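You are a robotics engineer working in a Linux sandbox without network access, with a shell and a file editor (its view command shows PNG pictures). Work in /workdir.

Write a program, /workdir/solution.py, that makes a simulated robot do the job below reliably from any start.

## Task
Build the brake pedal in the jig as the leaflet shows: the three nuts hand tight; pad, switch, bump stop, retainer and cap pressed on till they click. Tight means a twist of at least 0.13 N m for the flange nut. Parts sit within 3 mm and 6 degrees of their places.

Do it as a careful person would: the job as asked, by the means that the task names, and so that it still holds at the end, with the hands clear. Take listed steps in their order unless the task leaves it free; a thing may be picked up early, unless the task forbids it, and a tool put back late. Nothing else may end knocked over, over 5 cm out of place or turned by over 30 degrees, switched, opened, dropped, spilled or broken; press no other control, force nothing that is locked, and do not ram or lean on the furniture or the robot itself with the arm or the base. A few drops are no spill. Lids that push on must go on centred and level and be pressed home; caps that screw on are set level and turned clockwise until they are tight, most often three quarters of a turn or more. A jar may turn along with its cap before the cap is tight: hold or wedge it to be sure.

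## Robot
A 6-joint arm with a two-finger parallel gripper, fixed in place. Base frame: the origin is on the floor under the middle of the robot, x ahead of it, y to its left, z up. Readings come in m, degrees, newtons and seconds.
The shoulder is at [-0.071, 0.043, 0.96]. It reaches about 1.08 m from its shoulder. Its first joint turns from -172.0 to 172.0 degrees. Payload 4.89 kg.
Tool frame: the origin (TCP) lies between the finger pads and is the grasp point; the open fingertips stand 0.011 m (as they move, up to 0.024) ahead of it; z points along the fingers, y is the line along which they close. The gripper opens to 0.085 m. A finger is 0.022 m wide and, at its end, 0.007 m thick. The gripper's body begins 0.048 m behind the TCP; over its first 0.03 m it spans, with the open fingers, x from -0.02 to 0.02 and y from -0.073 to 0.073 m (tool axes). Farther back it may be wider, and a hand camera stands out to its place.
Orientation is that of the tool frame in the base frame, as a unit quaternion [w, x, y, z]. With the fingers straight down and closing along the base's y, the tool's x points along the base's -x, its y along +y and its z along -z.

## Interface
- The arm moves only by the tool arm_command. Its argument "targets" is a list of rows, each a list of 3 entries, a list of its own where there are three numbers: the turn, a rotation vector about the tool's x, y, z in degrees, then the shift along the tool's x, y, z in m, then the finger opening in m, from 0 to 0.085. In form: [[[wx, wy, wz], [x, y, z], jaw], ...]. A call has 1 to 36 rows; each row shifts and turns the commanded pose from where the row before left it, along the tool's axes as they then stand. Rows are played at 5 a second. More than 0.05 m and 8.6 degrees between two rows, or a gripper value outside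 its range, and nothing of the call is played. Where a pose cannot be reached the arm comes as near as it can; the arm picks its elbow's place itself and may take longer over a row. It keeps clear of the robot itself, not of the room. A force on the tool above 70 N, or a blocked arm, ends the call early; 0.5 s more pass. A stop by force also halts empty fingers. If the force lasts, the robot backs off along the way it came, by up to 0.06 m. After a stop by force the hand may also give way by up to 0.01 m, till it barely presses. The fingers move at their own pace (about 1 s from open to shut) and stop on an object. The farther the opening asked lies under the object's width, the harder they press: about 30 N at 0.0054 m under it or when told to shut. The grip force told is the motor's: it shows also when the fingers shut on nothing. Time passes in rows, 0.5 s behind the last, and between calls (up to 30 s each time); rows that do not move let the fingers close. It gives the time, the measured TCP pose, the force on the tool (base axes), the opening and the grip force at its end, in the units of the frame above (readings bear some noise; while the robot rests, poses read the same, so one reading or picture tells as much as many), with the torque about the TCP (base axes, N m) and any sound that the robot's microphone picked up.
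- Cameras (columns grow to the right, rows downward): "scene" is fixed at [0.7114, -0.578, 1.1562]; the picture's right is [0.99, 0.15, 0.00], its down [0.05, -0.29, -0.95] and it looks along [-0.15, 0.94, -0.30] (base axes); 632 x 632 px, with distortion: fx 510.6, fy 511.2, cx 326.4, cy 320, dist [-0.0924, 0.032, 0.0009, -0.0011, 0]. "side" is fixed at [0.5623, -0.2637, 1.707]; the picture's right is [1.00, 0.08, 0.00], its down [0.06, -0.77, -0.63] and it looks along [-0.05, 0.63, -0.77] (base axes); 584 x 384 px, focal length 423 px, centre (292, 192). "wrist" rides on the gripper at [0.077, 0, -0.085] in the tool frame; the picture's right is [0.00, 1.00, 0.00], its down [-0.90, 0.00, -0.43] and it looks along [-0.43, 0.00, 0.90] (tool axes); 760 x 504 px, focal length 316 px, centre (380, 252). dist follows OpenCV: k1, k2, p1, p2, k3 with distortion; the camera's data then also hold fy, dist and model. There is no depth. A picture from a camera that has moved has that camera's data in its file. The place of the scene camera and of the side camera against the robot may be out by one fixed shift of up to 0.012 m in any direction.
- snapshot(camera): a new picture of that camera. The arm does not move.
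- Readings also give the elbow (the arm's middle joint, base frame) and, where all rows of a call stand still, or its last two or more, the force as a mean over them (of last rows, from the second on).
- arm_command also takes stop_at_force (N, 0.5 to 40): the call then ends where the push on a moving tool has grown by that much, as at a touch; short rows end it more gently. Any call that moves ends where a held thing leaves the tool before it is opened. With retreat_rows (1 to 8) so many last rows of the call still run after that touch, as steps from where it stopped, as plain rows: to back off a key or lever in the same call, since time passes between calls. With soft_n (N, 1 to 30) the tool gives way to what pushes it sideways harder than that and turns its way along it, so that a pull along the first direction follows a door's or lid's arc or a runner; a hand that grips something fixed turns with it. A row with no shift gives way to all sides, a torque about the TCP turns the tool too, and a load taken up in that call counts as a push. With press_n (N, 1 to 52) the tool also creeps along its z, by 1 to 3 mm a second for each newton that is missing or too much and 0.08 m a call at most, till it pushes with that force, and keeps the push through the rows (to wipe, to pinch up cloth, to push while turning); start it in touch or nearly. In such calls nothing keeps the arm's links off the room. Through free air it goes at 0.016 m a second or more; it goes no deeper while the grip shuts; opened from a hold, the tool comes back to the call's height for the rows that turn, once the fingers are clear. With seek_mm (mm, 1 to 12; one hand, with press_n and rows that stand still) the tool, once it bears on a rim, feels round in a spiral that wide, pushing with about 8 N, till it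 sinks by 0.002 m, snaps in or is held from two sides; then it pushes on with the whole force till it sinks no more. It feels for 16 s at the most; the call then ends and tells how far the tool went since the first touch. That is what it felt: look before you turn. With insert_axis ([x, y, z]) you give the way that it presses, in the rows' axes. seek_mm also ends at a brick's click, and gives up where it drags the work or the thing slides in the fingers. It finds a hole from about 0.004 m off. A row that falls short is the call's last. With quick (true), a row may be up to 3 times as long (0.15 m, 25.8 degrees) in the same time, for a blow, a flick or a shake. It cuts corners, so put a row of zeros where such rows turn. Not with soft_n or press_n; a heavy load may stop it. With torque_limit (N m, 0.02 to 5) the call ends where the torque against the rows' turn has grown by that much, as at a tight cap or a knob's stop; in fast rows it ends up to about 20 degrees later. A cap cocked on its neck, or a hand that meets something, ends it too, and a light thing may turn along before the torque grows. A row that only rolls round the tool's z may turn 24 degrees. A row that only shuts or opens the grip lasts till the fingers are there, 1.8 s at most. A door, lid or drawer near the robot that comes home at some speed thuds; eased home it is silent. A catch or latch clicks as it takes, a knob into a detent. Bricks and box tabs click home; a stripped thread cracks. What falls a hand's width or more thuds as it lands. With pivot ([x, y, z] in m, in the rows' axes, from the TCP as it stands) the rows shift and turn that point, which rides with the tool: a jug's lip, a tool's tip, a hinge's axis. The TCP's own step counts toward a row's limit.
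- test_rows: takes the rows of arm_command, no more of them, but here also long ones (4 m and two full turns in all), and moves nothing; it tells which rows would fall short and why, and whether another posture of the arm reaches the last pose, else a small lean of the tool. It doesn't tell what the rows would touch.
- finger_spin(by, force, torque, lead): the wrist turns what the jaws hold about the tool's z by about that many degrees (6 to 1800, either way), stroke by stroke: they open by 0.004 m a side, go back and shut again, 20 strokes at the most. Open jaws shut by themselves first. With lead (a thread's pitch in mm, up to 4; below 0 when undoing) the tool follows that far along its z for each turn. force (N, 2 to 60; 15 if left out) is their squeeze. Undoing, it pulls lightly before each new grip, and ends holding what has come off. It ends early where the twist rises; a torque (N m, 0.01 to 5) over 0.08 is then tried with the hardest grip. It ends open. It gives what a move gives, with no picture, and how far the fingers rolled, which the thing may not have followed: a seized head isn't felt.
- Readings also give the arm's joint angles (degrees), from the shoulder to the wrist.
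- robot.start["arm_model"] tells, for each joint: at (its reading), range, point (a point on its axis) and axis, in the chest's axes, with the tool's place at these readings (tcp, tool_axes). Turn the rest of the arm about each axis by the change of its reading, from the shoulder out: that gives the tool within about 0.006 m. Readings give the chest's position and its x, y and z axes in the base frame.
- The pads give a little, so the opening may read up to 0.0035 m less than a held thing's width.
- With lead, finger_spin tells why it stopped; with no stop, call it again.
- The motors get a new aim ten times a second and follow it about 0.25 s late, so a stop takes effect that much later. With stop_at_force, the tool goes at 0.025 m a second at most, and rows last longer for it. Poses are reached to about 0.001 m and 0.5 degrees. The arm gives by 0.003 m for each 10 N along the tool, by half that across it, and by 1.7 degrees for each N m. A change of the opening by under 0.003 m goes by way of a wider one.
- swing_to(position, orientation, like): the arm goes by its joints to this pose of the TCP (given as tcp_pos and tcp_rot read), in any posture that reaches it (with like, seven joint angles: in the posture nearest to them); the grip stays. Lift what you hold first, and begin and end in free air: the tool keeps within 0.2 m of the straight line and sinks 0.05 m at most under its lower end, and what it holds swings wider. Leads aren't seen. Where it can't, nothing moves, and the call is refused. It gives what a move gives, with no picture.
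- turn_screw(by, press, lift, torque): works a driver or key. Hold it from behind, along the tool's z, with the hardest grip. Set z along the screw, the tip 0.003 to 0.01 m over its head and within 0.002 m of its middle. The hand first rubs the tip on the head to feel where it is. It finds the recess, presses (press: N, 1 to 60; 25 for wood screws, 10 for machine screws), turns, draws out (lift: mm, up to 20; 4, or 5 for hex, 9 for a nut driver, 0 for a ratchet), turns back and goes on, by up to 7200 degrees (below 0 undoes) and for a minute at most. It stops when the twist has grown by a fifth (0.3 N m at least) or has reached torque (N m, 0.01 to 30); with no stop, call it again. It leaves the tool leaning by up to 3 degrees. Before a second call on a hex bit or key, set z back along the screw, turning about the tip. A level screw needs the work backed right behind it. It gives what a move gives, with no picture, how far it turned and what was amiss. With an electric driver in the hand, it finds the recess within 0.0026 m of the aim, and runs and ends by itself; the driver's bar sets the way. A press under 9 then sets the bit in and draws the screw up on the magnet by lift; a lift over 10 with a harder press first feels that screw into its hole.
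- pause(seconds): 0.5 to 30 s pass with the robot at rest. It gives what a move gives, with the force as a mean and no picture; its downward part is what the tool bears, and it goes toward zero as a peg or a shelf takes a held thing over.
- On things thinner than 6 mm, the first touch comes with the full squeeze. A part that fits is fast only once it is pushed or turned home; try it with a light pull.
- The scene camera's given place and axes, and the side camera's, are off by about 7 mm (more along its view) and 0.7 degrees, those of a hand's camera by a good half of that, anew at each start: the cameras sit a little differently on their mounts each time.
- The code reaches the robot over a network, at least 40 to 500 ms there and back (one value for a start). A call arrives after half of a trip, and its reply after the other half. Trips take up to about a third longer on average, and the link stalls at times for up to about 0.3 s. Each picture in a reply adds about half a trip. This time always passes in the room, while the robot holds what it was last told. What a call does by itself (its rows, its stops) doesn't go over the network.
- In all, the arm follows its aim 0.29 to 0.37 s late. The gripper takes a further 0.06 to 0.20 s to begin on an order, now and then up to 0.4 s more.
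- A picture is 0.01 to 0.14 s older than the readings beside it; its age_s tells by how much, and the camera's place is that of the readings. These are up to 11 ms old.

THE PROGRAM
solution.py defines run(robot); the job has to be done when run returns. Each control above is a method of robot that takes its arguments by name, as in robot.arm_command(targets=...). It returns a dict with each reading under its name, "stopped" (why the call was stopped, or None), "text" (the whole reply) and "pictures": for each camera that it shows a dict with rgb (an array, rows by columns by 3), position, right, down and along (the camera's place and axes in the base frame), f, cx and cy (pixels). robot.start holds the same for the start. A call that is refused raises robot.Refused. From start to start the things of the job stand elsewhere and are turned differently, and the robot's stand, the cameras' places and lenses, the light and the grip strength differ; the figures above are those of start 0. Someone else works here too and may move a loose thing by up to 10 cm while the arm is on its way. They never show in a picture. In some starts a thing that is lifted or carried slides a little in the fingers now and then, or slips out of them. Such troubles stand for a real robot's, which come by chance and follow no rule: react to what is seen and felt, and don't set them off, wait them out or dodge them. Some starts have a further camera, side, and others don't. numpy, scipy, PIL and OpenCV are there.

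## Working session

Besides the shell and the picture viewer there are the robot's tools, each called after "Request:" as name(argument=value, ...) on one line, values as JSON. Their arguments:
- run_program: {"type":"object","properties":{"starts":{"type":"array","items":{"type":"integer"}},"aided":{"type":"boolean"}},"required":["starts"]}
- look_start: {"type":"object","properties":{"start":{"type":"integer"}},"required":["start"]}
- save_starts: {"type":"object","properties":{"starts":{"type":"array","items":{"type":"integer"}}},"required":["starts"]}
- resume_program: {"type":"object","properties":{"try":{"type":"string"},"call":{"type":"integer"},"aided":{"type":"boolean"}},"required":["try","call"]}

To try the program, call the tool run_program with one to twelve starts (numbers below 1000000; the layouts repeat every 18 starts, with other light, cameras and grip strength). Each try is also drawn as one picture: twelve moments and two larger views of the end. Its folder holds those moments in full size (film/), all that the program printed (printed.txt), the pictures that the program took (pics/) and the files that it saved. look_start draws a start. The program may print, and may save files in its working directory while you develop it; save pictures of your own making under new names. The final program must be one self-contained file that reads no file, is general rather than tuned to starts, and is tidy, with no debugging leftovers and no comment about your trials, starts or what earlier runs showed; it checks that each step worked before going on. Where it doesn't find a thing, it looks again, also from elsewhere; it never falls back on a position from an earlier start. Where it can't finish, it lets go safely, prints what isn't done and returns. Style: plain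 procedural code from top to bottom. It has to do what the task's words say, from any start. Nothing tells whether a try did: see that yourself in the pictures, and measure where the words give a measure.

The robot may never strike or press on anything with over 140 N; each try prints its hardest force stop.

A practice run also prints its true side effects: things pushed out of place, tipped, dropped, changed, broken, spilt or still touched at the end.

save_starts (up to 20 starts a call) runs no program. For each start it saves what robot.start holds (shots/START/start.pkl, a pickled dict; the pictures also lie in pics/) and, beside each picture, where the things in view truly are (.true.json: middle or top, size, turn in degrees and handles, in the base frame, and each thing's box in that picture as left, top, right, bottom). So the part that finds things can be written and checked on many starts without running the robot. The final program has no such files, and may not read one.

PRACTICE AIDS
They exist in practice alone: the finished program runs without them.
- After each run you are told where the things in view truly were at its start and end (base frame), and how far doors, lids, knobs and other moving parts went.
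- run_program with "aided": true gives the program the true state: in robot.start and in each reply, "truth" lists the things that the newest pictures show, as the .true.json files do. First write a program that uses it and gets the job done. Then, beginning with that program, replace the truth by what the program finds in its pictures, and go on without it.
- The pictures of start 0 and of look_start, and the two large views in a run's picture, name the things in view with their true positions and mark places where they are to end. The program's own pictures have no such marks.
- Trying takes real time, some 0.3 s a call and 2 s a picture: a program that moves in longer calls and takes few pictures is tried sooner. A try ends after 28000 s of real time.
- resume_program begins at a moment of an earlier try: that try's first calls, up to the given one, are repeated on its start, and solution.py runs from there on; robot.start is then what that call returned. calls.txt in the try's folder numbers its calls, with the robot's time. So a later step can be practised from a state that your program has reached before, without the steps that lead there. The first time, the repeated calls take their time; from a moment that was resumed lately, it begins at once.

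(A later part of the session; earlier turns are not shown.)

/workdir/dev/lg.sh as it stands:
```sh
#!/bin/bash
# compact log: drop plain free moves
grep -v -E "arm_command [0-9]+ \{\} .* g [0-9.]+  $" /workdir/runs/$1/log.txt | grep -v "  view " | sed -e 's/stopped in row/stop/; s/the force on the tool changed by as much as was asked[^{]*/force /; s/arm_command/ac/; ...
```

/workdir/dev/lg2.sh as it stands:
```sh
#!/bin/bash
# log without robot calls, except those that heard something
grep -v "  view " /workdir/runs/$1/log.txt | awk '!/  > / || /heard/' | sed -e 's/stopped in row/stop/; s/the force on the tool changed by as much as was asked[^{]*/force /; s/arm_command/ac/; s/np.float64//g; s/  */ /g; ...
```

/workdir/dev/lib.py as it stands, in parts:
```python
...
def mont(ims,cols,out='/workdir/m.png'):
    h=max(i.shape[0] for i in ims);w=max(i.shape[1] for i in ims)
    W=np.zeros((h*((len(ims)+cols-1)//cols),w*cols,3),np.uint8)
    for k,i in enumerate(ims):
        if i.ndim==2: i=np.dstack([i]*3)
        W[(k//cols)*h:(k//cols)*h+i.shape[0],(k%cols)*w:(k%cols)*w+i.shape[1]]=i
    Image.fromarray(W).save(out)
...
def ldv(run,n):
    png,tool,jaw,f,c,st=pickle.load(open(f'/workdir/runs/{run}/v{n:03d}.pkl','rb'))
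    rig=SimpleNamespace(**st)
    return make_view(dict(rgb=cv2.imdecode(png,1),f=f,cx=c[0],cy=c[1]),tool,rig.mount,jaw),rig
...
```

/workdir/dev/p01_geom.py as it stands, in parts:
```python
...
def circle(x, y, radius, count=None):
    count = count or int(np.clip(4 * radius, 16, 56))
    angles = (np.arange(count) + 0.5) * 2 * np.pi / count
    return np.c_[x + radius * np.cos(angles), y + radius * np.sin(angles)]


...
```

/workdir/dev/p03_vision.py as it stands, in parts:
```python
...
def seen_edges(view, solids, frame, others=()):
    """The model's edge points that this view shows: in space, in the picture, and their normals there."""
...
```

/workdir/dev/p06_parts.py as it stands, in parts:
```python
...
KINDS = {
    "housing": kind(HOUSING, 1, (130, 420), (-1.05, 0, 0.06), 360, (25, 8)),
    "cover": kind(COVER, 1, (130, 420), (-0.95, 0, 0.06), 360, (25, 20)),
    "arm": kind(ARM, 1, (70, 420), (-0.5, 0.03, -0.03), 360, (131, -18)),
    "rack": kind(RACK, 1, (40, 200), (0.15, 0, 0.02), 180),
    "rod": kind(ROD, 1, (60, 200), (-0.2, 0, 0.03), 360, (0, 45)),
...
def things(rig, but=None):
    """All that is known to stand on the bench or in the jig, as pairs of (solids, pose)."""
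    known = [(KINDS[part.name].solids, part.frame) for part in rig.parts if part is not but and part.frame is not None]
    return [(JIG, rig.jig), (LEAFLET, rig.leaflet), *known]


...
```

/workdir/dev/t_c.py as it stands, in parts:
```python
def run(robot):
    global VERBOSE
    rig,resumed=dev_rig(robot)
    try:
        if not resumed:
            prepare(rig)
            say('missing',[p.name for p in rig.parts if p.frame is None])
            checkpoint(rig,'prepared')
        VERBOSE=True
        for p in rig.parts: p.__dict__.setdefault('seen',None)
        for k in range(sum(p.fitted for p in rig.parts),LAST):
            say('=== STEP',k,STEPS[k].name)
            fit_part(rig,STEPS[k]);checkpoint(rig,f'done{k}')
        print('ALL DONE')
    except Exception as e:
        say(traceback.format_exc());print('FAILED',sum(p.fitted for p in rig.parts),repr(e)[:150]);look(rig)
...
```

Request:
run_program(starts=[0,1,2,5,6,7,8,9,11,13,14,17], aided=true)

```text
start 0: the program ran to its end; ended at 745 s after 446 calls; force stops 0; side effects: none; picture: runs/027_start0/film.png
truly, at the start (base frame, m): pedal housing middle [0.414, 0.863, 0.786], turned 121.0 degrees; bare pedal arm middle [0.433, 0.414, 0.763], turned -39.0 degrees; thrust washer middle [0.633, 0.215, 0.753], turned -43.0 degrees; flanged bush middle [0.77, 0.19, 0.748], turned 48.0 degrees; spacer tube middle [0.935, 0.369, 0.768], turned -79.0 degrees; thrust washer middle [0.681, 0.182, 0.753], turned -45.0 degrees; flanged bush middle [0.786, 0.247, 0.748], turned -53.0 degrees; spacer tube middle [0.84, 0.285, 0.768], turned -38.0 degrees; push rod middle [0.214, 0.629, 0.745], turned -120.0 degrees; spring sleeve middle [0.69, 0.13, 0.748], turned 46.0 degrees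; return spring middle [0.712, 0.348, 0.748], turned -4.0 degrees; housing cover middle [0.285, 0.704, 0.751], turned -32.0 degrees; ribbed pad middle [0.903, 0.249, 0.765], turned 122.0 degrees; rod retainer middle [0.744, 0.222, 0.746], turned -158.0 degrees; bump stop middle [0.772, 0.524, 0.754], turned 81.0 degrees; stop lamp switch middle [0.708, 0.568, 0.755], turned 72.0 degrees
truly, at the end (base frame, m): pedal housing middle [0.518, 0.574, 0.808], turned -45.0 degrees; bare pedal arm middle [0.578, 0.485, 0.797], turned -45.0 degrees; thrust washer middle [0.495, 0.587, 0.769], turned -17.0 degrees; flanged bush middle [0.496, 0.587, 0.778], turned 76.0 degrees; spacer tube middle [0.935, 0.369, 0.768], turned -79.0 degrees; thrust washer middle [0.681, 0.182, 0.753], turned -45.0 degrees; flanged bush middle [0.496, 0.587, 0.796], turned -12.0 degrees; spacer tube middle [0.84, 0.285, 0.768], turned -38.0 degrees; push rod middle [0.432, 0.439, 0.745], turned 45.0 degrees; spring sleeve middle [0.69, 0.13, 0.748], turned 46.0 degrees; return spring middle [0.712, 0.348, 0.748], turned -4.0 degrees; housing cover middle [0.285, 0.704, 0.751], turned -32.0 degrees; ribbed pad middle [0.903, 0.249, 0.765], turned 122.0 degrees; rod retainer middle [0.744, 0.222, 0.746], turned -158.0 degrees; bump stop middle [0.505, 0.544, 0.782], turned 95.0 degrees; stop lamp switch middle [0.528, 0.502, 0.783], turned -45.0 degrees
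FAILED 7 Trouble('the rod could not be fitted')

start 1: the program ran to its end; ended at 142 s after 57 calls; force stops 0; side effects: none; picture: runs/027_start1/film.png
truly, at the start (base frame, m): pedal housing middle [0.389, 0.993, 0.786], turned 132.0 degrees; bare pedal arm middle [0.323, 0.549, 0.763], turned -49.0 degrees; thrust washer middle [0.567, 0.288, 0.753], turned -37.0 degrees; flanged bush middle [0.986, 0.456, 0.748], turned -44.0 degrees; spacer tube middle [0.448, 0.421, 0.768], turned -116.0 degrees; thrust washer middle [0.61, 0.252, 0.753], turned -45.0 degrees; flanged bush middle [0.774, 0.336, 0.748], turned -26.0 degrees; spacer tube middle [0.777, 0.27, 0.768], turned 58.0 degrees; push rod middle [0.169, 0.804, 0.745], turned -165.0 degrees; spring sleeve middle [0.623, 0.7, 0.748], turned 75.0 degrees; return spring middle [0.832, 0.439, 0.747], turned 86.0 degrees; housing cover middle [0.238, 0.91, 0.751], turned -72.0 degrees; ribbed pad middle [0.837, 0.581, 0.765], turned 129.0 degrees; rod retainer middle [0.656, 0.309, 0.746], turned 44.0 degrees; bump stop middle [0.633, 0.351, 0.754], turned -170.0 degrees; stop lamp switch middle [0.736, 0.587, 0.755], turned -129.0 degrees
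truly, at the end (base frame, m): pedal housing middle [0.424, 1.007, 0.786], turned 147.0 degrees; bare pedal arm middle [0.323, 0.549, 0.763], turned -49.0 degrees; thrust washer middle [0.567, 0.288, 0.753], turned -37.0 degrees; flanged bush middle [0.986, 0.456, 0.748], turned -44.0 degrees; spacer tube middle [0.448, 0.421, 0.768], turned -116.0 degrees; thrust washer middle [0.61, 0.252, 0.753], turned -45.0 degrees; flanged bush middle [0.774, 0.336, 0.748], turned -26.0 degrees; spacer tube middle [0.777, 0.27, 0.768], turned 58.0 degrees; push rod middle [0.169, 0.804, 0.745], turned -165.0 degrees; spring sleeve middle [0.623, 0.7, 0.748], turned 75.0 degrees; return spring middle [0.832, 0.439, 0.747], turned 86.0 degrees; housing cover middle [0.238, 0.91, 0.751], turned -72.0 degrees; ribbed pad middle [0.837, 0.581, 0.765], turned 129.0 degrees; rod retainer middle [0.656, 0.309, 0.746], turned 44.0 degrees; bump stop middle [0.633, 0.351, 0.754], turned -170.0 degrees; stop lamp switch middle [0.736, 0.587, 0.755], turned -129.0 degrees
FAILED 0 Trouble('a free move was stopped: stopped in row 1: the held thing left the tool; the commanded pose is now the measured one')

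start 2: the program ran to its end; ended at 1650 s after 632 calls; force stops 0; side effects: none; picture: runs/027_start2/film.png
truly, at the start (base frame, m): 
truly, at the end (base frame, m): pedal housing middle [0.447, 0.574, 0.808], turned -45.0 degrees; bare pedal arm middle [0.506, 0.484, 0.797], turned -45.0 degrees; thrust washer middle [0.424, 0.587, 0.769], turned -48.0 degrees; flanged bush middle [0.424, 0.587, 0.778], turned 27.0 degrees; spacer tube middle [0.424, 0.642, 0.796], turned 83.0 degrees; thrust washer middle [0.424, 0.587, 0.82], turned -28.0 degrees; flanged bush middle [0.424, 0.587, 0.796], turned 26.0 degrees; spacer tube middle [0.514, 0.552, 0.796], turned -162.0 degrees; push rod middle [0.492, 0.583, 0.796], turned -46.0 degrees; spring sleeve middle [0.424, 0.587, 0.812], turned 105.0 degrees; return spring middle [0.446, 0.594, 0.811], turned -46.0 degrees; housing cover middle [0.456, 0.583, 0.834], turned -45.0 degrees; ribbed pad middle [0.567, 0.381, 0.8], turned -45.0 degrees; rod retainer middle [0.459, 0.551, 0.808], turned 147.0 degrees; bump stop middle [0.433, 0.544, 0.782], turned 82.0 degrees; stop lamp switch middle [0.456, 0.502, 0.783], turned -45.0 degrees
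ALL DONE

start 5: the program ran to its end; ended at 311 s after 156 calls; force stops 0; side effects: none; picture: runs/027_start5/film.png
truly, at the start (base frame, m): 
truly, at the end (base frame, m): 
FAILED 3 Trouble('a free move was stopped: stopped in row 1: the held thing left the tool; the commanded pose is now the measured one')

start 6: the program ran to its end; ended at 2004 s after 891 calls; force stops 0; side effects: none; picture: runs/027_start6/film.png
truly, at the start (base frame, m): 
truly, at the end (base frame, m): pedal housing middle [0.483, 0.539, 0.808], turned -45.0 degrees; bare pedal arm middle [0.542, 0.448, 0.797], turned -45.0 degrees; thrust washer middle [0.46, 0.552, 0.769], turned -40.0 degrees; flanged bush middle [0.46, 0.551, 0.778], turned -1.0 degrees; spacer tube middle [0.549, 0.516, 0.796], turned -59.0 degrees; thrust washer middle [0.46, 0.552, 0.82], turned -46.0 degrees; flanged bush middle [0.46, 0.552, 0.796], turned -46.0 degrees; spacer tube middle [0.459, 0.607, 0.796], turned 71.0 degrees; push rod middle [0.528, 0.547, 0.796], turned -46.0 degrees; spring sleeve middle [0.46, 0.552, 0.812], turned -144.0 degrees; return spring middle [0.482, 0.559, 0.811], turned -46.0 degrees; housing cover middle [0.491, 0.548, 0.834], turned -45.0 degrees; ribbed pad middle [0.773, 0.325, 0.765], turned 1.0 degrees; rod retainer middle [0.496, 0.516, 0.808], turned 111.0 degrees; bump stop middle [0.469, 0.509, 0.782], turned 175.0 degrees; stop lamp switch middle [0.492, 0.467, 0.783], turned -46.0 degrees
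FAILED 17 Trouble('the nut was not found')

start 7: the program ran to its end; ended at 720 s after 408 calls; force stops 0; side effects: none; picture: runs/027_start7/film.png
truly, at the start (base frame, m): pedal housing middle [0.362, 0.932, 0.786], turned -50.0 degrees; bare pedal arm middle [0.389, 0.554, 0.763], turned 141.0 degrees; thrust washer middle [0.574, 0.297, 0.753], turned -41.0 degrees; flanged bush middle [0.439, 0.387, 0.748], turned -115.0 degrees; spacer tube middle [0.811, 0.452, 0.768], turned 133.0 degrees; thrust washer middle [0.6, 0.251, 0.752], turned -46.0 degrees; flanged bush middle [0.562, 0.361, 0.748], turned -12.0 degrees; spacer tube middle [0.705, 0.548, 0.768], turned -99.0 degrees; push rod middle [0.167, 0.703, 0.745], turned -146.0 degrees; spring sleeve middle [0.665, 0.412, 0.748], turned 16.0 degrees; return spring middle [0.733, 0.243, 0.747], turned 109.0 degrees; housing cover middle [0.207, 0.792, 0.751], turned -55.0 degrees; ribbed pad middle [0.92, 0.463, 0.765], turned -57.0 degrees; rod retainer middle [0.815, 0.191, 0.746], turned -41.0 degrees; bump stop middle [0.875, 0.265, 0.754], turned -48.0 degrees; stop lamp switch middle [0.671, 0.627, 0.755], turned -109.0 degrees
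truly, at the end (base frame, m): pedal housing middle [0.447, 0.645, 0.808], turned -45.0 degrees; bare pedal arm middle [0.506, 0.555, 0.797], turned -44.0 degrees; thrust washer middle [0.424, 0.657, 0.769], turned -8.0 degrees; flanged bush middle [0.424, 0.657, 0.778], turned -80.0 degrees; spacer tube middle [0.514, 0.624, 0.796], turned 153.0 degrees; thrust washer middle [0.6, 0.258, 0.75], turned -50.0 degrees; flanged bush middle [0.424, 0.658, 0.796], turned 16.0 degrees; spacer tube middle [0.424, 0.713, 0.796], turned -84.0 degrees; push rod middle [0.491, 0.655, 0.796], turned -45.0 degrees; spring sleeve middle [0.424, 0.657, 0.812], turned 42.0 degrees; return spring middle [0.446, 0.664, 0.811], turned -44.0 degrees; housing cover middle [0.207, 0.792, 0.751], turned -55.0 degrees; ribbed pad middle [0.92, 0.463, 0.765], turned -57.0 degrees; rod retainer middle [0.459, 0.623, 0.808], turned 95.0 degrees; bump stop middle [0.434, 0.615, 0.782], turned -10.0 degrees; stop lamp switch middle [0.457, 0.573, 0.783], turned -45.0 degrees
FAILED 13 Trouble('the washer was not found')

start 8: the program ran to its end; ended at 397 s after 155 calls; force stops 0; side effects: none; picture: runs/027_start8/film.png
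truly, at the start (base frame, m): pedal housing middle [0.273, 0.828, 0.786], turned 140.0 degrees; bare pedal arm middle [0.256, 0.41, 0.763], turned -36.0 degrees; thrust washer middle [0.464, 0.18, 0.752], turned -50.0 degrees; flanged bush middle [0.585, 0.127, 0.748], turned -135.0 degrees; spacer tube middle [0.501, 0.253, 0.768], turned 16.0 degrees; thrust washer middle [0.507, 0.147, 0.753], turned -47.0 degrees; flanged bush middle [0.601, 0.221, 0.748], turned -46.0 degrees; spacer tube middle [0.687, 0.194, 0.768], turned 112.0 degrees; push rod middle [0.105, 0.612, 0.745], turned -120.0 degrees; spring sleeve middle [0.549, 0.061, 0.748], turned 45.0 degrees; return spring middle [0.775, 0.385, 0.747], turned -127.0 degrees; housing cover middle [0.201, 0.684, 0.751], turned -43.0 degrees; ribbed pad middle [0.871, 0.338, 0.765], turned -65.0 degrees; rod retainer middle [0.748, 0.246, 0.746], turned -152.0 degrees; bump stop middle [0.381, 0.258, 0.754], turned -180.0 degrees; stop lamp switch middle [0.668, 0.039, 0.755], turned 13.0 degrees
truly, at the end (base frame, m): pedal housing middle [0.341, 0.539, 0.808], turned -45.0 degrees; bare pedal arm middle [0.256, 0.41, 0.763], turned -36.0 degrees; thrust washer middle [0.519, 0.24, 0.741], turned -84.0 degrees; flanged bush middle [0.585, 0.127, 0.748], turned -135.0 degrees; spacer tube middle [0.5, 0.253, 0.768], turned 16.0 degrees; thrust washer middle [0.507, 0.145, 0.753], turned -49.0 degrees; flanged bush middle [0.601, 0.221, 0.748], turned -46.0 degrees; spacer tube middle [0.687, 0.194, 0.768], turned 112.0 degrees; push rod middle [0.105, 0.612, 0.745], turned -120.0 degrees; spring sleeve middle [0.549, 0.061, 0.748], turned 45.0 degrees; return spring middle [0.775, 0.385, 0.747],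 turned -127.0 degrees; housing cover middle [0.201, 0.684, 0.751], turned -43.0 degrees; ribbed pad middle [0.871, 0.338, 0.765], turned -65.0 degrees; rod retainer middle [0.748, 0.246, 0.746], turned -152.0 degrees; bump stop middle [0.381, 0.258, 0.754], turned -180.0 degrees; stop lamp switch middle [0.668, 0.039, 0.755], turned 13.0 degrees
FAILED 1 Trouble('the washer could not be picked up')

start 9: the program ran to its end; ended at 800 s after 506 calls; force stops 0; side effects: none; picture: runs/027_start9/film.png
truly, at the start (base frame, m): pedal housing middle [0.397, 0.915, 0.786], turned -136.0 degrees; bare pedal arm middle [0.37, 0.458, 0.763], turned -43.0 degrees; thrust washer middle [0.534, 0.258, 0.753], turned -45.0 degrees; flanged bush middle [0.727, 0.468, 0.748], turned 65.0 degrees; spacer tube middle [0.594, 0.309, 0.768], turned -46.0 degrees; thrust washer middle [0.576, 0.222, 0.753], turned -47.0 degrees; flanged bush middle [0.646, 0.336, 0.748], turned -50.0 degrees; spacer tube middle [0.778, 0.502, 0.768], turned 127.0 degrees; push rod middle [0.166, 0.649, 0.745], turned -126.0 degrees; spring sleeve middle [0.791, 0.372, 0.748], turned -84.0 degrees; return spring middle [0.765, 0.205, 0.747], turned -109.0 degrees; housing cover middle [0.254, 0.806, 0.751], turned -54.0 degrees; ribbed pad middle [0.694, 0.581, 0.765], turned 128.0 degrees; rod retainer middle [0.616, 0.24, 0.746], turned -118.0 degrees; bump stop middle [0.685, 0.13, 0.754], turned -6.0 degrees; stop lamp switch middle [0.643, 0.187, 0.755], turned -97.0 degrees
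truly, at the end (base frame, m): pedal housing middle [0.412, 0.61, 0.808], turned -45.0 degrees; bare pedal arm middle [0.472, 0.52, 0.797], turned -44.0 degrees; thrust washer middle [0.389, 0.622, 0.769], turned -37.0 degrees; flanged bush middle [0.389, 0.622, 0.778], turned 81.0 degrees; spacer tube middle [0.594, 0.309, 0.768], turned -46.0 degrees; thrust washer middle [0.576, 0.222, 0.753], turned -47.0 degrees; flanged bush middle [0.389, 0.622, 0.796], turned -17.0 degrees; spacer tube middle [0.778, 0.502, 0.768], turned 127.0 degrees; push rod middle [0.336, 0.481, 0.745], turned 30.0 degrees; spring sleeve middle [0.791, 0.372, 0.748], turned -84.0 degrees; return spring middle [0.765, 0.205, 0.747], turned -109.0 degrees; housing cover middle [0.254, 0.806, 0.751], turned -54.0 degrees; ribbed pad middle [0.694, 0.581, 0.765], turned 128.0 degrees; rod retainer middle [0.616, 0.24, 0.746], turned -118.0 degrees; bump stop middle [0.398, 0.579, 0.782], turned 39.0 degrees; stop lamp switch middle [0.421, 0.537, 0.783], turned -46.0 degrees
FAILED 7 Trouble('the rod could not be fitted')

start 11: the program ran to its end; ended at 1303 s after 695 calls; force stops 0; side effects: none; picture: runs/027_start11/film.png
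truly, at the start (base frame, m): 
truly, at the end (base frame, m): pedal housing middle [0.412, 0.61, 0.808], turned -45.0 degrees; bare pedal arm middle [0.473, 0.52, 0.797], turned -45.0 degrees; thrust washer middle [0.389, 0.622, 0.769], turned -33.0 degrees; flanged bush middle [0.389, 0.622, 0.778], turned -177.0 degrees; spacer tube middle [0.512, 0.376, 0.768], turned 177.0 degrees; thrust washer middle [0.575, 0.213, 0.753], turned -43.0 degrees; flanged bush middle [0.389, 0.622, 0.796], turned -44.0 degrees; spacer tube middle [0.568, 0.681, 0.768], turned 113.0 degrees; push rod middle [0.331, 0.481, 0.745], turned 34.0 degrees; spring sleeve middle [0.715, 0.192, 0.748], turned 3.0 degrees; return spring middle [0.859, 0.317, 0.747], turned 104.0 degrees; housing cover middle [0.2, 0.73, 0.751], turned -50.0 degrees; ribbed pad middle [0.665, 0.579, 0.765], turned -61.0 degrees; rod retainer middle [0.66, 0.084, 0.746], turned 62.0 degrees; bump stop middle [0.399, 0.579, 0.782], turned -178.0 degrees; stop lamp switch middle [0.422, 0.537, 0.783], turned -45.0 degrees
FAILED 7 Trouble('the rod could not be fitted')

start 13: the program did not end by itself; ended at 81 s after 40 calls; force stops 0; side effects: none; picture: runs/027_start13/film.png
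truly, at the start (base frame, m): 
truly, at the end (base frame, m):

start 14: the program did not end by itself; ended at 79 s after 40 calls; force stops 0; side effects: none; picture: runs/027_start14/film.png
truly, at the start (base frame, m): pedal housing middle [0.575, 0.672, 0.786], turned -45.0 degrees; bare pedal arm middle [0.314, 0.488, 0.763], turned -40.0 degrees; thrust washer middle [0.538, 0.266, 0.753], turned -43.0 degrees; flanged bush middle [0.614, 0.165, 0.748], turned 89.0 degrees; spacer tube middle [0.711, 0.511, 0.768], turned -59.0 degrees; thrust washer middle [0.575, 0.217, 0.753], turned -45.0 degrees; flanged bush middle [0.648, 0.261, 0.748], turned -40.0 degrees; spacer tube middle [0.674, 0.549, 0.768], turned 101.0 degrees; push rod middle [0.118, 0.694, 0.745], turned -167.0 degrees; spring sleeve middle [0.715, 0.277, 0.748], turned -120.0 degrees; return spring middle [0.714, 0.081, 0.747], turned -18.0 degrees; housing cover middle [0.255, 0.744, 0.751], turned -29.0 degrees; ribbed pad middle [0.833, 0.555, 0.765], turned 178.0 degrees; rod retainer middle [0.547, 0.318, 0.746], turned -174.0 degrees; bump stop middle [0.887, 0.491, 0.754], turned 67.0 degrees; stop lamp switch middle [0.799, 0.437, 0.755], turned 16.0 degrees
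truly, at the end (base frame, m): pedal housing middle [0.575, 0.672, 0.786], turned -45.0 degrees; bare pedal arm middle [0.314, 0.488, 0.763], turned -40.0 degrees; thrust washer middle [0.538, 0.266, 0.753], turned -43.0 degrees; flanged bush middle [0.614, 0.165, 0.748], turned 89.0 degrees; spacer tube middle [0.711, 0.511, 0.768], turned -59.0 degrees; thrust washer middle [0.575, 0.217, 0.753], turned -45.0 degrees; flanged bush middle [0.648, 0.261, 0.748], turned -40.0 degrees; spacer tube middle [0.674, 0.549, 0.768], turned 101.0 degrees; push rod middle [0.118, 0.694, 0.745], turned -167.0 degrees; spring sleeve middle [0.715, 0.277, 0.748], turned -120.0 degrees; return spring middle [0.714, 0.081, 0.747], turned -18.0 degrees; housing cover middle [0.255, 0.744, 0.751], turned -29.0 degrees; ribbed pad middle [0.833, 0.555, 0.765], turned 178.0 degrees; rod retainer middle [0.547, 0.318, 0.746], turned -174.0 degrees; bump stop middle [0.887, 0.491, 0.754], turned 67.0 degrees; stop lamp switch middle [0.799, 0.437, 0.755], turned 16.0 degrees

start 17: the program ran to its end; ended at 249 s after 115 calls; force stops 0; side effects: none; picture: runs/027_start17/film.png
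truly, at the start (base frame, m): pedal housing middle [0.354, 0.71, 0.786], turned 41.0 degrees; bare pedal arm middle [0.298, 0.344, 0.763], turned -53.0 degrees; thrust washer middle [0.531, 0.125, 0.751], turned -50.0 degrees; flanged bush middle [0.781, 0.183, 0.748], turned 32.0 degrees; spacer tube middle [0.671, 0.038, 0.768], turned -167.0 degrees; thrust washer middle [0.563, 0.091, 0.745], turned -42.0 degrees; flanged bush middle [0.521, 0.184, 0.748], turned -36.0 degrees; spacer tube middle [0.684, 0.149, 0.768], turned -99.0 degrees; push rod middle [0.13, 0.514, 0.745], turned -143.0 degrees; spring sleeve middle [0.637, 0.139, 0.748], turned 96.0 degrees; return spring middle [0.824, 0.354, 0.747], turned -15.0 degrees; housing cover middle [0.188, 0.601, 0.751], turned -52.0 degrees; ribbed pad middle [0.735, -0.096, 0.765], turned 151.0 degrees; rod retainer middle [0.649, 0.255, 0.746], turned -119.0 degrees; bump stop middle [0.649, 0.087, 0.754], turned -10.0 degrees; stop lamp switch middle [0.571, 0.009, 0.755], turned 147.0 degrees
truly, at the end (base frame, m): pedal housing middle [0.412, 0.468, 0.808], turned -45.0 degrees; bare pedal arm middle [0.298, 0.344, 0.763], turned -53.0 degrees; thrust washer middle [0.539, 0.133, 0.751], turned -31.0 degrees; flanged bush middle [0.781, 0.183, 0.748], turned 32.0 degrees; spacer tube middle [0.671, 0.038, 0.768], turned -167.0 degrees; thrust washer middle [0.567, 0.094, 0.745], turned -43.0 degrees; flanged bush middle [0.521, 0.184, 0.748], turned -36.0 degrees; spacer tube middle [0.684, 0.149, 0.768], turned -99.0 degrees; push rod middle [0.13, 0.514, 0.745], turned -143.0 degrees; spring sleeve middle [0.637, 0.139, 0.748], turned 96.0 degrees; return spring middle [0.824, 0.354, 0.747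], turned -15.0 degrees; housing cover middle [0.188, 0.601, 0.751], turned -52.0 degrees; ribbed pad middle [0.735, -0.096, 0.765], turned 151.0 degrees; rod retainer middle [0.649, 0.255, 0.746], turned -119.0 degrees; bump stop middle [0.649, 0.087, 0.754], turned -10.0 degrees; stop lamp switch middle [0.571, 0.009, 0.755], turned 147.0 degrees
FAILED 1 Trouble('the washer was not found')
```

```bash
cd /workdir/dev; for s in 13 14; do tail -3 ../runs/027_start$s/log.txt; tail -3 ../runs/027_start$s/printed.txt; tail -2 ../runs/027_start$s/calls.txt | cut -c1-200; done; for s in 0 1 2 5 6 7 8 9 11 17; do echo "== $s: $(tail -1 ../runs/027_start$s/log.txt | cut -c1-20) $(grep -E 'missing' ../runs/027_start$s/log.txt)"; grep -E "STEP|SLIP|MISSED|FEED F|aside|left the tool|thud|pop|seek \[" ../runs/027_start$s/log.txt | sed -e 's/^\[[^]]*\] *//; s/=== STEP /|/; s/aside.*/aside/; s/.*left the tool.*/LEFT/; s/.*thud.*/THUD/; s/.*pop.*/POP/; s/seek.*/seek/; s/SLIPPED.*/SLIP/' | tr '\n' ' ' | cut -c1-900; echo; done
```

```text
[36 56s]   view 16
[38 58s]   view 17
[40 61s]   view 18
39 80.7 s arm_command
40 80.8 s snapshot
[36 61s]   view 16
[38 63s]   view 17
[40 65s]   view 18
39 79.3 s arm_command
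40 79.4 s snapshot
== 0: [446 879s]   view 59 [46 435s] missing []
|0 housing |1 washer |2 lower bush |3 bump stop |4 switch |5 arm |6 upper bush seek |7 rod FEED FAILED FEED FAILED FEED FAILED aside FEED FAILED FEED FAILED FEED FAILED aside FEED FAILED FEED FAILED FEED FAILED aside FEED FAILED FEED FAILED FEED FAILED aside     fit_part(rig,STEPS[k]);checkpoint(rig,f'done{k}') 

== 1: [57 356s]   view 23 [46 334s] missing []
|0 housing SLIP LEFT     fit_part(rig,STEPS[k]);checkpoint(rig,f'done{k}') LEFT 

== 2: [632 1728s] CHECKPOI [46 388s] missing []
|0 housing FEED FAILED |1 washer seek |2 lower bush LEFT SLIP |3 bump stop |4 switch |5 arm |6 upper bush |7 rod FEED FAILED FEED FAILED |8 sleeve |9 retainer |10 spacer |11 spacer |12 spring |13 washer |14 cover |15 nut |16 nut |17 nut |18 pad |19 cap 

== 5: [156 611s]   view 33 [46 467s] missing []
|0 housing |1 washer |2 lower bush FEED FAILED |3 bump stop THUD SLIP LEFT     fit_part(rig,STEPS[k]);checkpoint(rig,f'done{k}') LEFT 

== 6: [891 1763s]   view 1 [46 435s] missing []
|0 housing |1 washer |2 lower bush |3 bump stop |4 switch aside |5 arm |6 upper bush |7 rod FEED FAILED FEED FAILED FEED FAILED aside FEED FAILED FEED FAILED FEED FAILED aside FEED FAILED FEED FAILED FEED FAILED aside seek |8 sleeve seek |9 retainer seek |10 spacer |11 spacer |12 spring |13 washer |14 cover |15 nut |16 nut LEFT SLIP |17 nut MISSED 29.4 MISSED 29.0 MISSED 28.4 MISSED 28.3     fit_part(rig,STEPS[k]);checkpoint(rig,f'done{k}') 

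== 7: [408 827s]   view 76 [46 425s] missing []
|0 housing |1 washer |2 lower bush |3 bump stop |4 switch seek |5 arm |6 upper bush |7 rod |8 sleeve |9 retainer |10 spacer |11 spacer |12 spring |13 washer MISSED 38.1     fit_part(rig,STEPS[k]);checkpoint(rig,f'done{k}') 

== 8: [155 601s]   view 55 [46 467s] missing []
|0 housing |1 washer LEFT SLIP MISSED 37.9 MISSED 38.4 MISSED 38.1 MISSED 37.4 MISSED 38.4 MISSED 37.6 MISSED 38.7 MISSED 37.6     fit_part(rig,STEPS[k]);checkpoint(rig,f'done{k}') 

== 9: [506 903s]   view 59 [46 428s] missing []
|0 housing |1 washer |2 lower bush |3 bump stop |4 switch |5 arm |6 upper bush |7 rod FEED FAILED FEED FAILED FEED FAILED aside FEED FAILED FEED FAILED FEED FAILED aside FEED FAILED FEED FAILED FEED FAILED aside FEED FAILED FEED FAILED FEED FAILED aside     fit_part(rig,STEPS[k]);checkpoint(rig,f'done{k}') 

== 11: [695 1156s]   view 6 [46 384s] missing []
|0 housing seek seek seek FEED FAILED seek seek seek FEED FAILED seek seek seek FEED FAILED aside |1 washer |2 lower bush |3 bump stop MISSED 28.2 |4 switch seek |5 arm |6 upper bush |7 rod FEED FAILED FEED FAILED FEED FAILED aside FEED FAILED FEED FAILED FEED FAILED aside FEED FAILED FEED FAILED FEED FAILED aside FEED FAILED FEED FAILED FEED FAILED aside     fit_part(rig,STEPS[k]);checkpoint(rig,f'done{k}') 

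== 17: [115 502s]   view 41 [46 420s] missing []
|0 housing |1 washer MISSED 38.1 MISSED 38.0     fit_part(rig,STEPS[k]);checkpoint(rig,f'done{k}') 
```

```bash
cd /workdir/dev; free -m; nproc; cat /sys/fs/cgroup/memory.max /sys/fs/cgroup/memory.events /sys/fs/cgroup/memory.peak 2>/dev/null; dmesg 2>/dev/null | tail -5; for s in 0 6; do echo == $s; ./lg2.sh 027_start$s 150 | awk '/STEP 7/,/STEP 8/' | head -22; done; ./lg2.sh 027_start6 150 | awk '/STEP 7/,/STEP 8/' | tail -12
```

```text
               total        used        free      shared  buff/cache   available
Mem:            3984         352        3322          13         532        3631
Swap:              0           0           0
2
== 0
[205 613s] === STEP 7 rod
[205 613s] part at [-271.42 -180.17 -22. -0. 0. -73.83]
[205 613s] grip True {'width': 19.6, 'lean': 0, 'rank': 0, 'opening': 31.6, 'margin': 8} 60.0
[212 618s] held 19.8
[214 619s] placing 5.13 [50.17 -0.07 28.92 0. 0. 0.22]
[216 623s] held moved [ 1.1 0.28 0.28 0.05 -0.39 -0.76] (0.35942900799182265, 238)
[216 623s] arm moved [ 0.05 0.23 -0. -0. -0. -0. ] (0.6678086369224703, 359)
[216 623s] goal moved [ 0.27 -0.46 -0.11 0.01 0. 0.19]
[218 626s] gate 31 [-0.12 -0.01 27.33 -0.17] False
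[220 631s] gate 20 [-0.42 0.29 15.73 -0.17] False
[222 635s] fed [-0.17 0.03 12.83 -0.17] [-0.7 0.2 -0.2]
[222 635s] FEED FAILED
[224 637s] placing 5.14 [50.22 0.16 28.91 -0. 0. 0.22]
[226 639s] held moved [-0.26 0.15 -0.04 -0.07 0.21 1.22] (0.22893436808951273, 234)
[226 639s] arm moved [ 0.04 0.17 -0.01 -0. 0. -0.01] (0.6727695011648575, 368)
[226 639s] goal moved [ 0.24 -0.57 -0.13 0.01 0. 0.16]
[234 645s] gate 31 [-0.16 -0.64 26.99 0.26] False
[236 647s] gate 20 [-0.44 0.25 15.69 -0.21] False
[238 651s] fed [-0.34 0.05 13.19 -0.21] [-0.4 0.5 -0.4]
[238 651s] FEED FAILED
[240 652s] placing 3.13 [50.26 0.32 28.91 -0. 0. 0.21]
[242 654s] held moved [ 0.01 0.13 -0.12 0.02 0.69 0.33] (0.2429969672416095, 233)
== 6
[264 662s] === STEP 7 rod
[264 662s] part at [-315. -139.17 -22. -0. 0. -114.02]
[264 662s] grip True {'width': 19.6, 'lean': 0, 'rank': 0, 'opening': 31.6, 'margin': 8} 60.0
[270 666s] held 19.7
[272 668s] placing 5.13 [50.03 -0.39 28.99 -0. -0. 0.13]
[275 673s] held moved [ 0.15 -0.07 -0.03 0.14 -0.17 -1.31] (0.38909351995725944, 232)
[275 673s] arm moved [ 0.02 -0.1 0. -0. -0. -0.21] (0.588267721934504, 359)
[275 673s] goal moved [-0.17 0.27 0.13 -0.01 -0. -0.22]
[278 677s] gate 31 [ 0.18 -0.75 26.91 -0.24] False
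[283 685s] gate 20 [-0.02 1.01 16.41 0.21] False
[285 690s] fed [-0.03 0.45 13.11 0.21] [0.3 0. 0.1]
[285 690s] FEED FAILED
[287 692s] placing 5.14 [50.05 -0.67 28.99 -0. -0. -0.08]
[289 694s] held moved [-0.22 0. -0.04 -0.16 -0.72 0.6 ] (0.20131969808721065, 230)
[289 694s] arm moved [ 0.22 0.21 -0. -0. -0. -0.09] (0.6071248168861599, 366)
[289 694s] goal moved [ 0.43 0.18 0.11 -0.01 -0. -0.11]
[295 699s] gate 31 [ 0.61 -1.1 26.27 -0.17] False
[302 705s] gate 20 [-0.28 -0.2 16.27 0.41] False
[304 710s] fed [-0.03 -0.16 12.87 -0.06] [ 0. 0.6 -0.5]
[304 710s] FEED FAILED
[306 713s] placing 5.14 [50.27 -0.54 28.99 -0. -0. -0.17]
[308 714s] held moved [-0.04 -0.05 -0.08 -0.07 0.1 0.32] (0.20515535927442896, 231)
[465 897s] placing 3.87 [50.58 -0.46 28.93 -0.01 0.02 -0.07]
[467 900s] held moved [ 0.35 -0.05 0.09 -0.03 -1.13 4.79] (0.5401738589701276, 90)
[467 901s] arm moved [-0.11 -0.13 -0.01 -0. 0. 0.05] (0.533146617534119, 469)
[467 901s] goal moved [-0.33 0.19 0.24 -0.01 0.01 -0.02]
[474 906s] gate 31 [ 0.02 0.59 26.75 0.15] False
[476 910s] gate 20 [-0.49 -0.22 19.55 0.04] True
[479 915s] gate 20 [ 0.41 -0.02 19.75 -0.07] True
[480 924s] seek [ 1.11 1.54 -0.25 -0.21]
[481 926s] fed [-0. -0. -0.25 -0.32] [0.8 0.4 0. ]
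[485 929s] IN PLACE rod [-0.45 1.14 0.64 0.13 -0.17 -1.42] (0.5939115555900658, 168) 0.57
[485 929s] CHECKPOINT done7 call 485 clock 911.5
[485 929s] === STEP 8 sleeve
```

```bash
cd /workdir/dev; ./lg.sh 027_start1 230 | awk '/STEP 0/,/Traceback/' | tail -14; echo; for x in "2 2" "5 3" "6 16" "8 1"; do set -- $x; echo == $1; grep -v "  view " ../runs/027_start$1/log.txt | awk "/STEP $2 /,/SLIPPED/" | tail -6 | sed 's/  */ /g' | cut -c1-250; grep -A12 SLIPPED ../runs/027_start$1/log.txt | grep -E "part at|found" | head -2; done
```

```text
[46 334s] === STEP 0 housing
[46 334s] part at [-236.98  218.42  -22.     -0.      0.    177.48]
[46 336s] grip False {'width': 9.6, 'lean': 42, 'rank': 1, 'opening': 21.6, 'margin': 8} 110.0
[51 348s]   > ac 15 {'stop_at_force': 6.0} p [406.1 972.1 829.4] F [0.4, -0.5, -0.2] T [0.01, -0.02, 0.0] w 22.1 g 0.2  
[53 350s]   > ac 1 {} p [407.  971.6 827.8] F [0.8, 0.6, 0.7] T [0.15, -0.1, -0.05] w 9.0 g 35.9  {'mean force': [0.32, 0.26, 0.64]}
[53 350s] held 9.0
[55 353s] SLIPPED [-234.5   208.58  193.12 -120.04   88.12   45.98]
[55 353s] CHECKPOINT slip55 call 55 clock 139.6
[56 354s]   > ac 1 {} p [407.  971.3 955. ] F [-0.8, 0.2, 0.3] T [0.0, -0.02, 0.02] w 0.0 g 28.6 stop 1: the held thing left the tool; the commanded pose is now the measured one {'mean force': [-0.26, -0.24, 0.32]}
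[56 354s] Traceback (most recent call last):

== 2
[120 489s] > arm_command 1 {} p [882.3 421.8 771.4] F [-1.2, 0.0, 0.0] T [-0.01, -0.02, -0.03] w 29.5 g 0.0 
[121 489s] > arm_command 1 {} p [882.3 421.8 771.6] F [-0.4, 0.5, 0.9] T [0.02, 0.0, 0.02] w 17.2 g 36.0 {'mean force': [0.16, 0.07, 0.27]}
[121 489s] held 17.2
[122 490s] > arm_command 2 {} p [881.7 421.6 791.1] F [-0.9, 0.8, -0.5] T [0.02, -0.02, 0.0] w 17.2 g 36.2 
[123 491s] > arm_command 7 {} p [882.6 420.8 890.7] F [-0.5, -0.6, -0.4] T [0.0, -0.01, -0.01] w 0.1 g 28.8 stopped in row 7: the held thing left the tool; the commanded pose is now the measured one 
[123 491s] SLIPPED [441.41 207.28 128.81 -92.4 144.44 7.99]
[131 502s] part at [442.49 202.25 -22.    -0.    -0.    45.1 ]
== 5
[151 606s] > arm_command 1 {} p [892.1 203.8 774. ] F [0.1, 0.0, 1.0] T [0.0, 0.0, -0.02] w 27.6 g 0.0 
[152 607s] > arm_command 1 {} p [891.7 204.8 774.1] F [-0.3, -0.3, -0.3] T [-0.01, 0.0, 0.03] w 15.8 g 33.2 {'mean force': [0.18, -0.12, 0.17]}
[152 607s] held 15.8
[153 608s] > arm_command 2 {} p [891.9 204.6 794.3] F [-0.3, -0.7, -0.3] T [-0.01, -0.01, -0.02] w 15.8 g 32.7 
[154 609s] > arm_command 7 {} p [890.8 206.2 902.2] F [0.6, 0.7, 0.0] T [0.02, -0.02, 0.0] w 0.0 g 26.4 {'heard': 'thud'}
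[154 609s] SLIPPED [ 499.48 11.34 140.01 69.52 -165.87 -0.1 ]
== 6
[695 1364s] > arm_command 1 {} p [890.1 353.9 768.7] F [-0.2, 0.1, -0.3] T [0.03, -0.01, -0.02] w 28.5 g 0.0 
[696 1365s] > arm_command 1 {} p [889.1 353.8 768.8] F [-0.2, 0.3, -0.6] T [-0.01, -0.02, 0.01] w 16.8 g 20.2 {'mean force': [0.04, -0.09, 0.18]}
[696 1365s] held 16.8
[697 1366s] > arm_command 2 {} p [889.3 353.6 787.4] F [-0.8, 0.0, -0.1] T [-0.03, 0.06, 0.03] w 17.3 g 0.0 
[698 1366s] > arm_command 7 {} p [889.2 353.6 787.7] F [-0.3, -0.1, 0.3] T [0.02, -0.01, 0.0] w 0.0 g 15.6 stopped in row 2: the held thing left the tool; the commanded pose is now the measured one 
[698 1366s] SLIPPED [ 443.99 164.28 25.71 -109.58 136.6 5.69]
[700 1368s] part at [473.04  -2.31 -22.01   0.     0.    57.14]
== 8
[79 509s] > arm_command 2 {'stop_at_force': 3.0} p [472.8 171. 769.7] F [0.0, 0.7, 0.1] T [-0.05, -0.01, -0.04] w 37.7 g 0.1 stopped in row 2: the force on the tool changed by as much as was asked; the commanded pos 
[80 510s] > arm_command 1 {} p [473.6 170.5 770.8] F [2.1, -0.7, 3.7] T [0.01, 0.01, 0.01] w 24.7 g 21.0 {'mean force': [1.29, 0.02, 2.05]}
[80 510s] held 24.7
[81 511s] > arm_command 2 {} p [471.7 171.5 790.2] F [-0.4, -0.5, 0.0] T [-0.03, 0.0, -0.06] w 24.7 g 20.4 
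[82 512s] > arm_command 7 {} p [473.4 170.2 882.6] F [-0.3, -0.7, 0.7] T [0.01, 0.0, 0.01] w 0.0 g 17.2 stopped in row 7: the held thing left the tool; the commanded pose is now the measured one {'heard': 'thud'}
[82 512s] SLIPPED [ 379.74 -159.69 120.71 -0.03 -148. -0.25]
[84 513s] part at [ 419.88 -152.61  -10.73  -11.17   -0.   -179.61]
```

```bash
cd /workdir/dev; export OMP_NUM_THREADS=1; cat > vw.py <<'E'
# vw.py run:n[o][z] ...   full or centre-zoomed views
from lib import *
ims=[]
for a in sys.argv[2:]:
    run,n=a.split(':');v,rig=ldv(run,int(n.rstrip('oz')))
    s,x0,y0=(2.0,250,190) if 'z' in n else (500/760,0,0)
    im=cv2.warpAffine(np.clip(v.image*0.5+v.rgb*0.5,0,255).astype(np.uint8),np.array([[s,0,-x0*s],[0,s,-y0*s]]),(500,380 if 'z' in n else 332),flags=cv2.INTER_CUBIC if s>1 else cv2.INTER_AREA)
    if 'o' in n:
        th=things(rig)+([(KINDS[rig.carried.name].solids,v.tool@rig.held)] if rig.carried else [])
        for so,T in th:
            for q in (seen_edges(v,so,T,th)[1]-[x0,y0])*s: cv2.circle(im,tuple(np.round(q*8).astype(int)),4,(0,255,0) if rig.carried and so is th[-1][0] else (255,0,255),-1,cv2.LINE_AA,3)
    cv2.putText(im,a,(3,14),0,0.45,(255,0,0),1,cv2.LINE_AA);ims.append(im)
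mont(ims,int(sys.argv[1]))
E
for s in 0 6; do awk '/STEP 7/,/STEP 8/' ../runs/027_start$s/log.txt | grep "  view" | head -3 | tr '\n' ' '; done; for s in 6 8; do echo; awk '/SLIPPED/,0' ../runs/027_start$s/log.txt | grep -E "  view|part at|STEP|MISS" | sed 's/^\[[^]]*\] *//; s/  */ /g' | tr '\n' ' ' | cut -c1-1300; done
```

```text
[207 615s]   view 43 [216 623s]   view 44 [226 639s]   view 45 [267 664s]   view 44 [275 673s]   view 45 [289 694s]   view 46 
part at [473.04 -2.31 -22.01 0. 0. 57.14] view 84 view 85 view 86 === STEP 17 nut view 87 view 88 view 89 view 90 view 91 view 92 view 93 view 94 view 95 view 96 view 97 view 98 view 99 view 100 part at [439.28 163.81 -22.01 0. 0. 79.09] view 101 MISSED 29.4 view 102 view 103 view 104 view 105 view 106 view 107 view 108 view 109 view 110 view 111 view 112 view 113 view 114 view 115 part at [439.35 164.06 -22.01 0. 0. 81.35] view 116 MISSED 29.0 view 117 view 118 view 119 view 120 view 121 view 122 view 123 view 124 view 125 view 126 view 127 view 128 view 129 view 130 part at [439.19 164.35 -22.01 0. 0. 79.47] view 131 MISSED 28.4 view 132 view 133 view 134 view 135 view 136 view 137 view 138 view 139 view 140 view 141 view 142 view 143 view 144 view 145 part at [438.94 164.02 -22.01 0. 0. 76.63] view 146 MISSED 28.3 view 147 view 148 view 149 view 150 view 151 view 152 view 153 view 154 view 155 view 156 view 157 view 158 view 159 view 160  fit_part(rig,STEPS[k]);checkpoint(rig,f'done{k}') view 161 

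part at [ 419.88 -152.61 -10.73 -11.17 -0. -179.61] view 26 MISSED 37.9 view 27 view 28 view 29 part at [362.72 -78.44 -22. 0. 0. 45. ] view 30 MISSED 38.4 view 31 view 32 view 33 part at [362.81 -78.31 -22. 0. 0. 45. ] view 34 MISSED 38.1 view 35 view 36 view 37 part at [362.93 -78.4 -22. 0. 0. 45. ] view 38 MISSED 37.4 view 39 view 40 view 41 part at [362.89 -78.26 -22. 0. 0. 45. ] view 42 MISSED 38.4 view 43 view 44 view 45 part at [362.75 -78.43 -22. 0. 0. 45. ] view 46 MISSED 37.6 view 47 view 48 view 49 part at [362.83 -78.36 -22. 0. 0. 45. ] view 50 MISSED 38.7 view 51 view 52 view 53 part at [362.89 -78.4 -22. 0. 0. 45. ] view 54 MISSED 37.6  fit_part(rig,STEPS[k]);checkpoint(rig,f'done{k}') view 55 
```

```bash
cd /workdir/dev; export OMP_NUM_THREADS=1; python vw.py 3 027_start0:44o 027_start0:45o 027_start6:45o 027_start6:88 027_start6:101z 027_start5:33 027_start8:26z 027_start8:30z 027_start1:23; ./lg.sh 027_start8 200 | awk '/part at \[362.72/,/MISSED/' | head; ./lg.sh 027_start8 200 | awk '/STEP 1 /,/held/' | head
```

```text
[99 530s] part at [362.72 -78.44 -22.     0.     0.    45.  ]
[99 530s] grip True {'width': 25.8, 'lean': 0, 'rank': 1, 'opening': 37.8, 'margin': (4.913675971676606)} 150.0
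[103 535s] MISSED 38.4
[70 499s] === STEP 1 washer
[70 499s] part at [ 366.07 -159.53  -12.19  -49.92   -0.02 -172.89]
[70 500s] grip True {'width': 25.8, 'lean': 0, 'rank': 1, 'opening': 37.8, 'margin': (4.913675971676605)} -0.0
[76 507s]   > ac 11 {'stop_at_force': 6.0} p [474.2 171.  773.5] F [-0.6, -0.4, 0.4] T [-0.01, 0.01, 0.0] w 37.7 g 0.1  
[79 509s]   > ac 2 {'stop_at_force': 3.0} p [472.8 171.  769.7] F [0.0, 0.7, 0.1] T [-0.05, -0.01, -0.04] w 37.7 g 0.1 stop 2: force 
[80 510s]   > ac 1 {} p [473.6 170.5 770.8] F [2.1, -0.7, 3.7] T [0.01, 0.01, 0.01] w 24.7 g 21.0  {'mean force': [1.29, 0.02, 2.05]}
[80 510s] held 24.7
```

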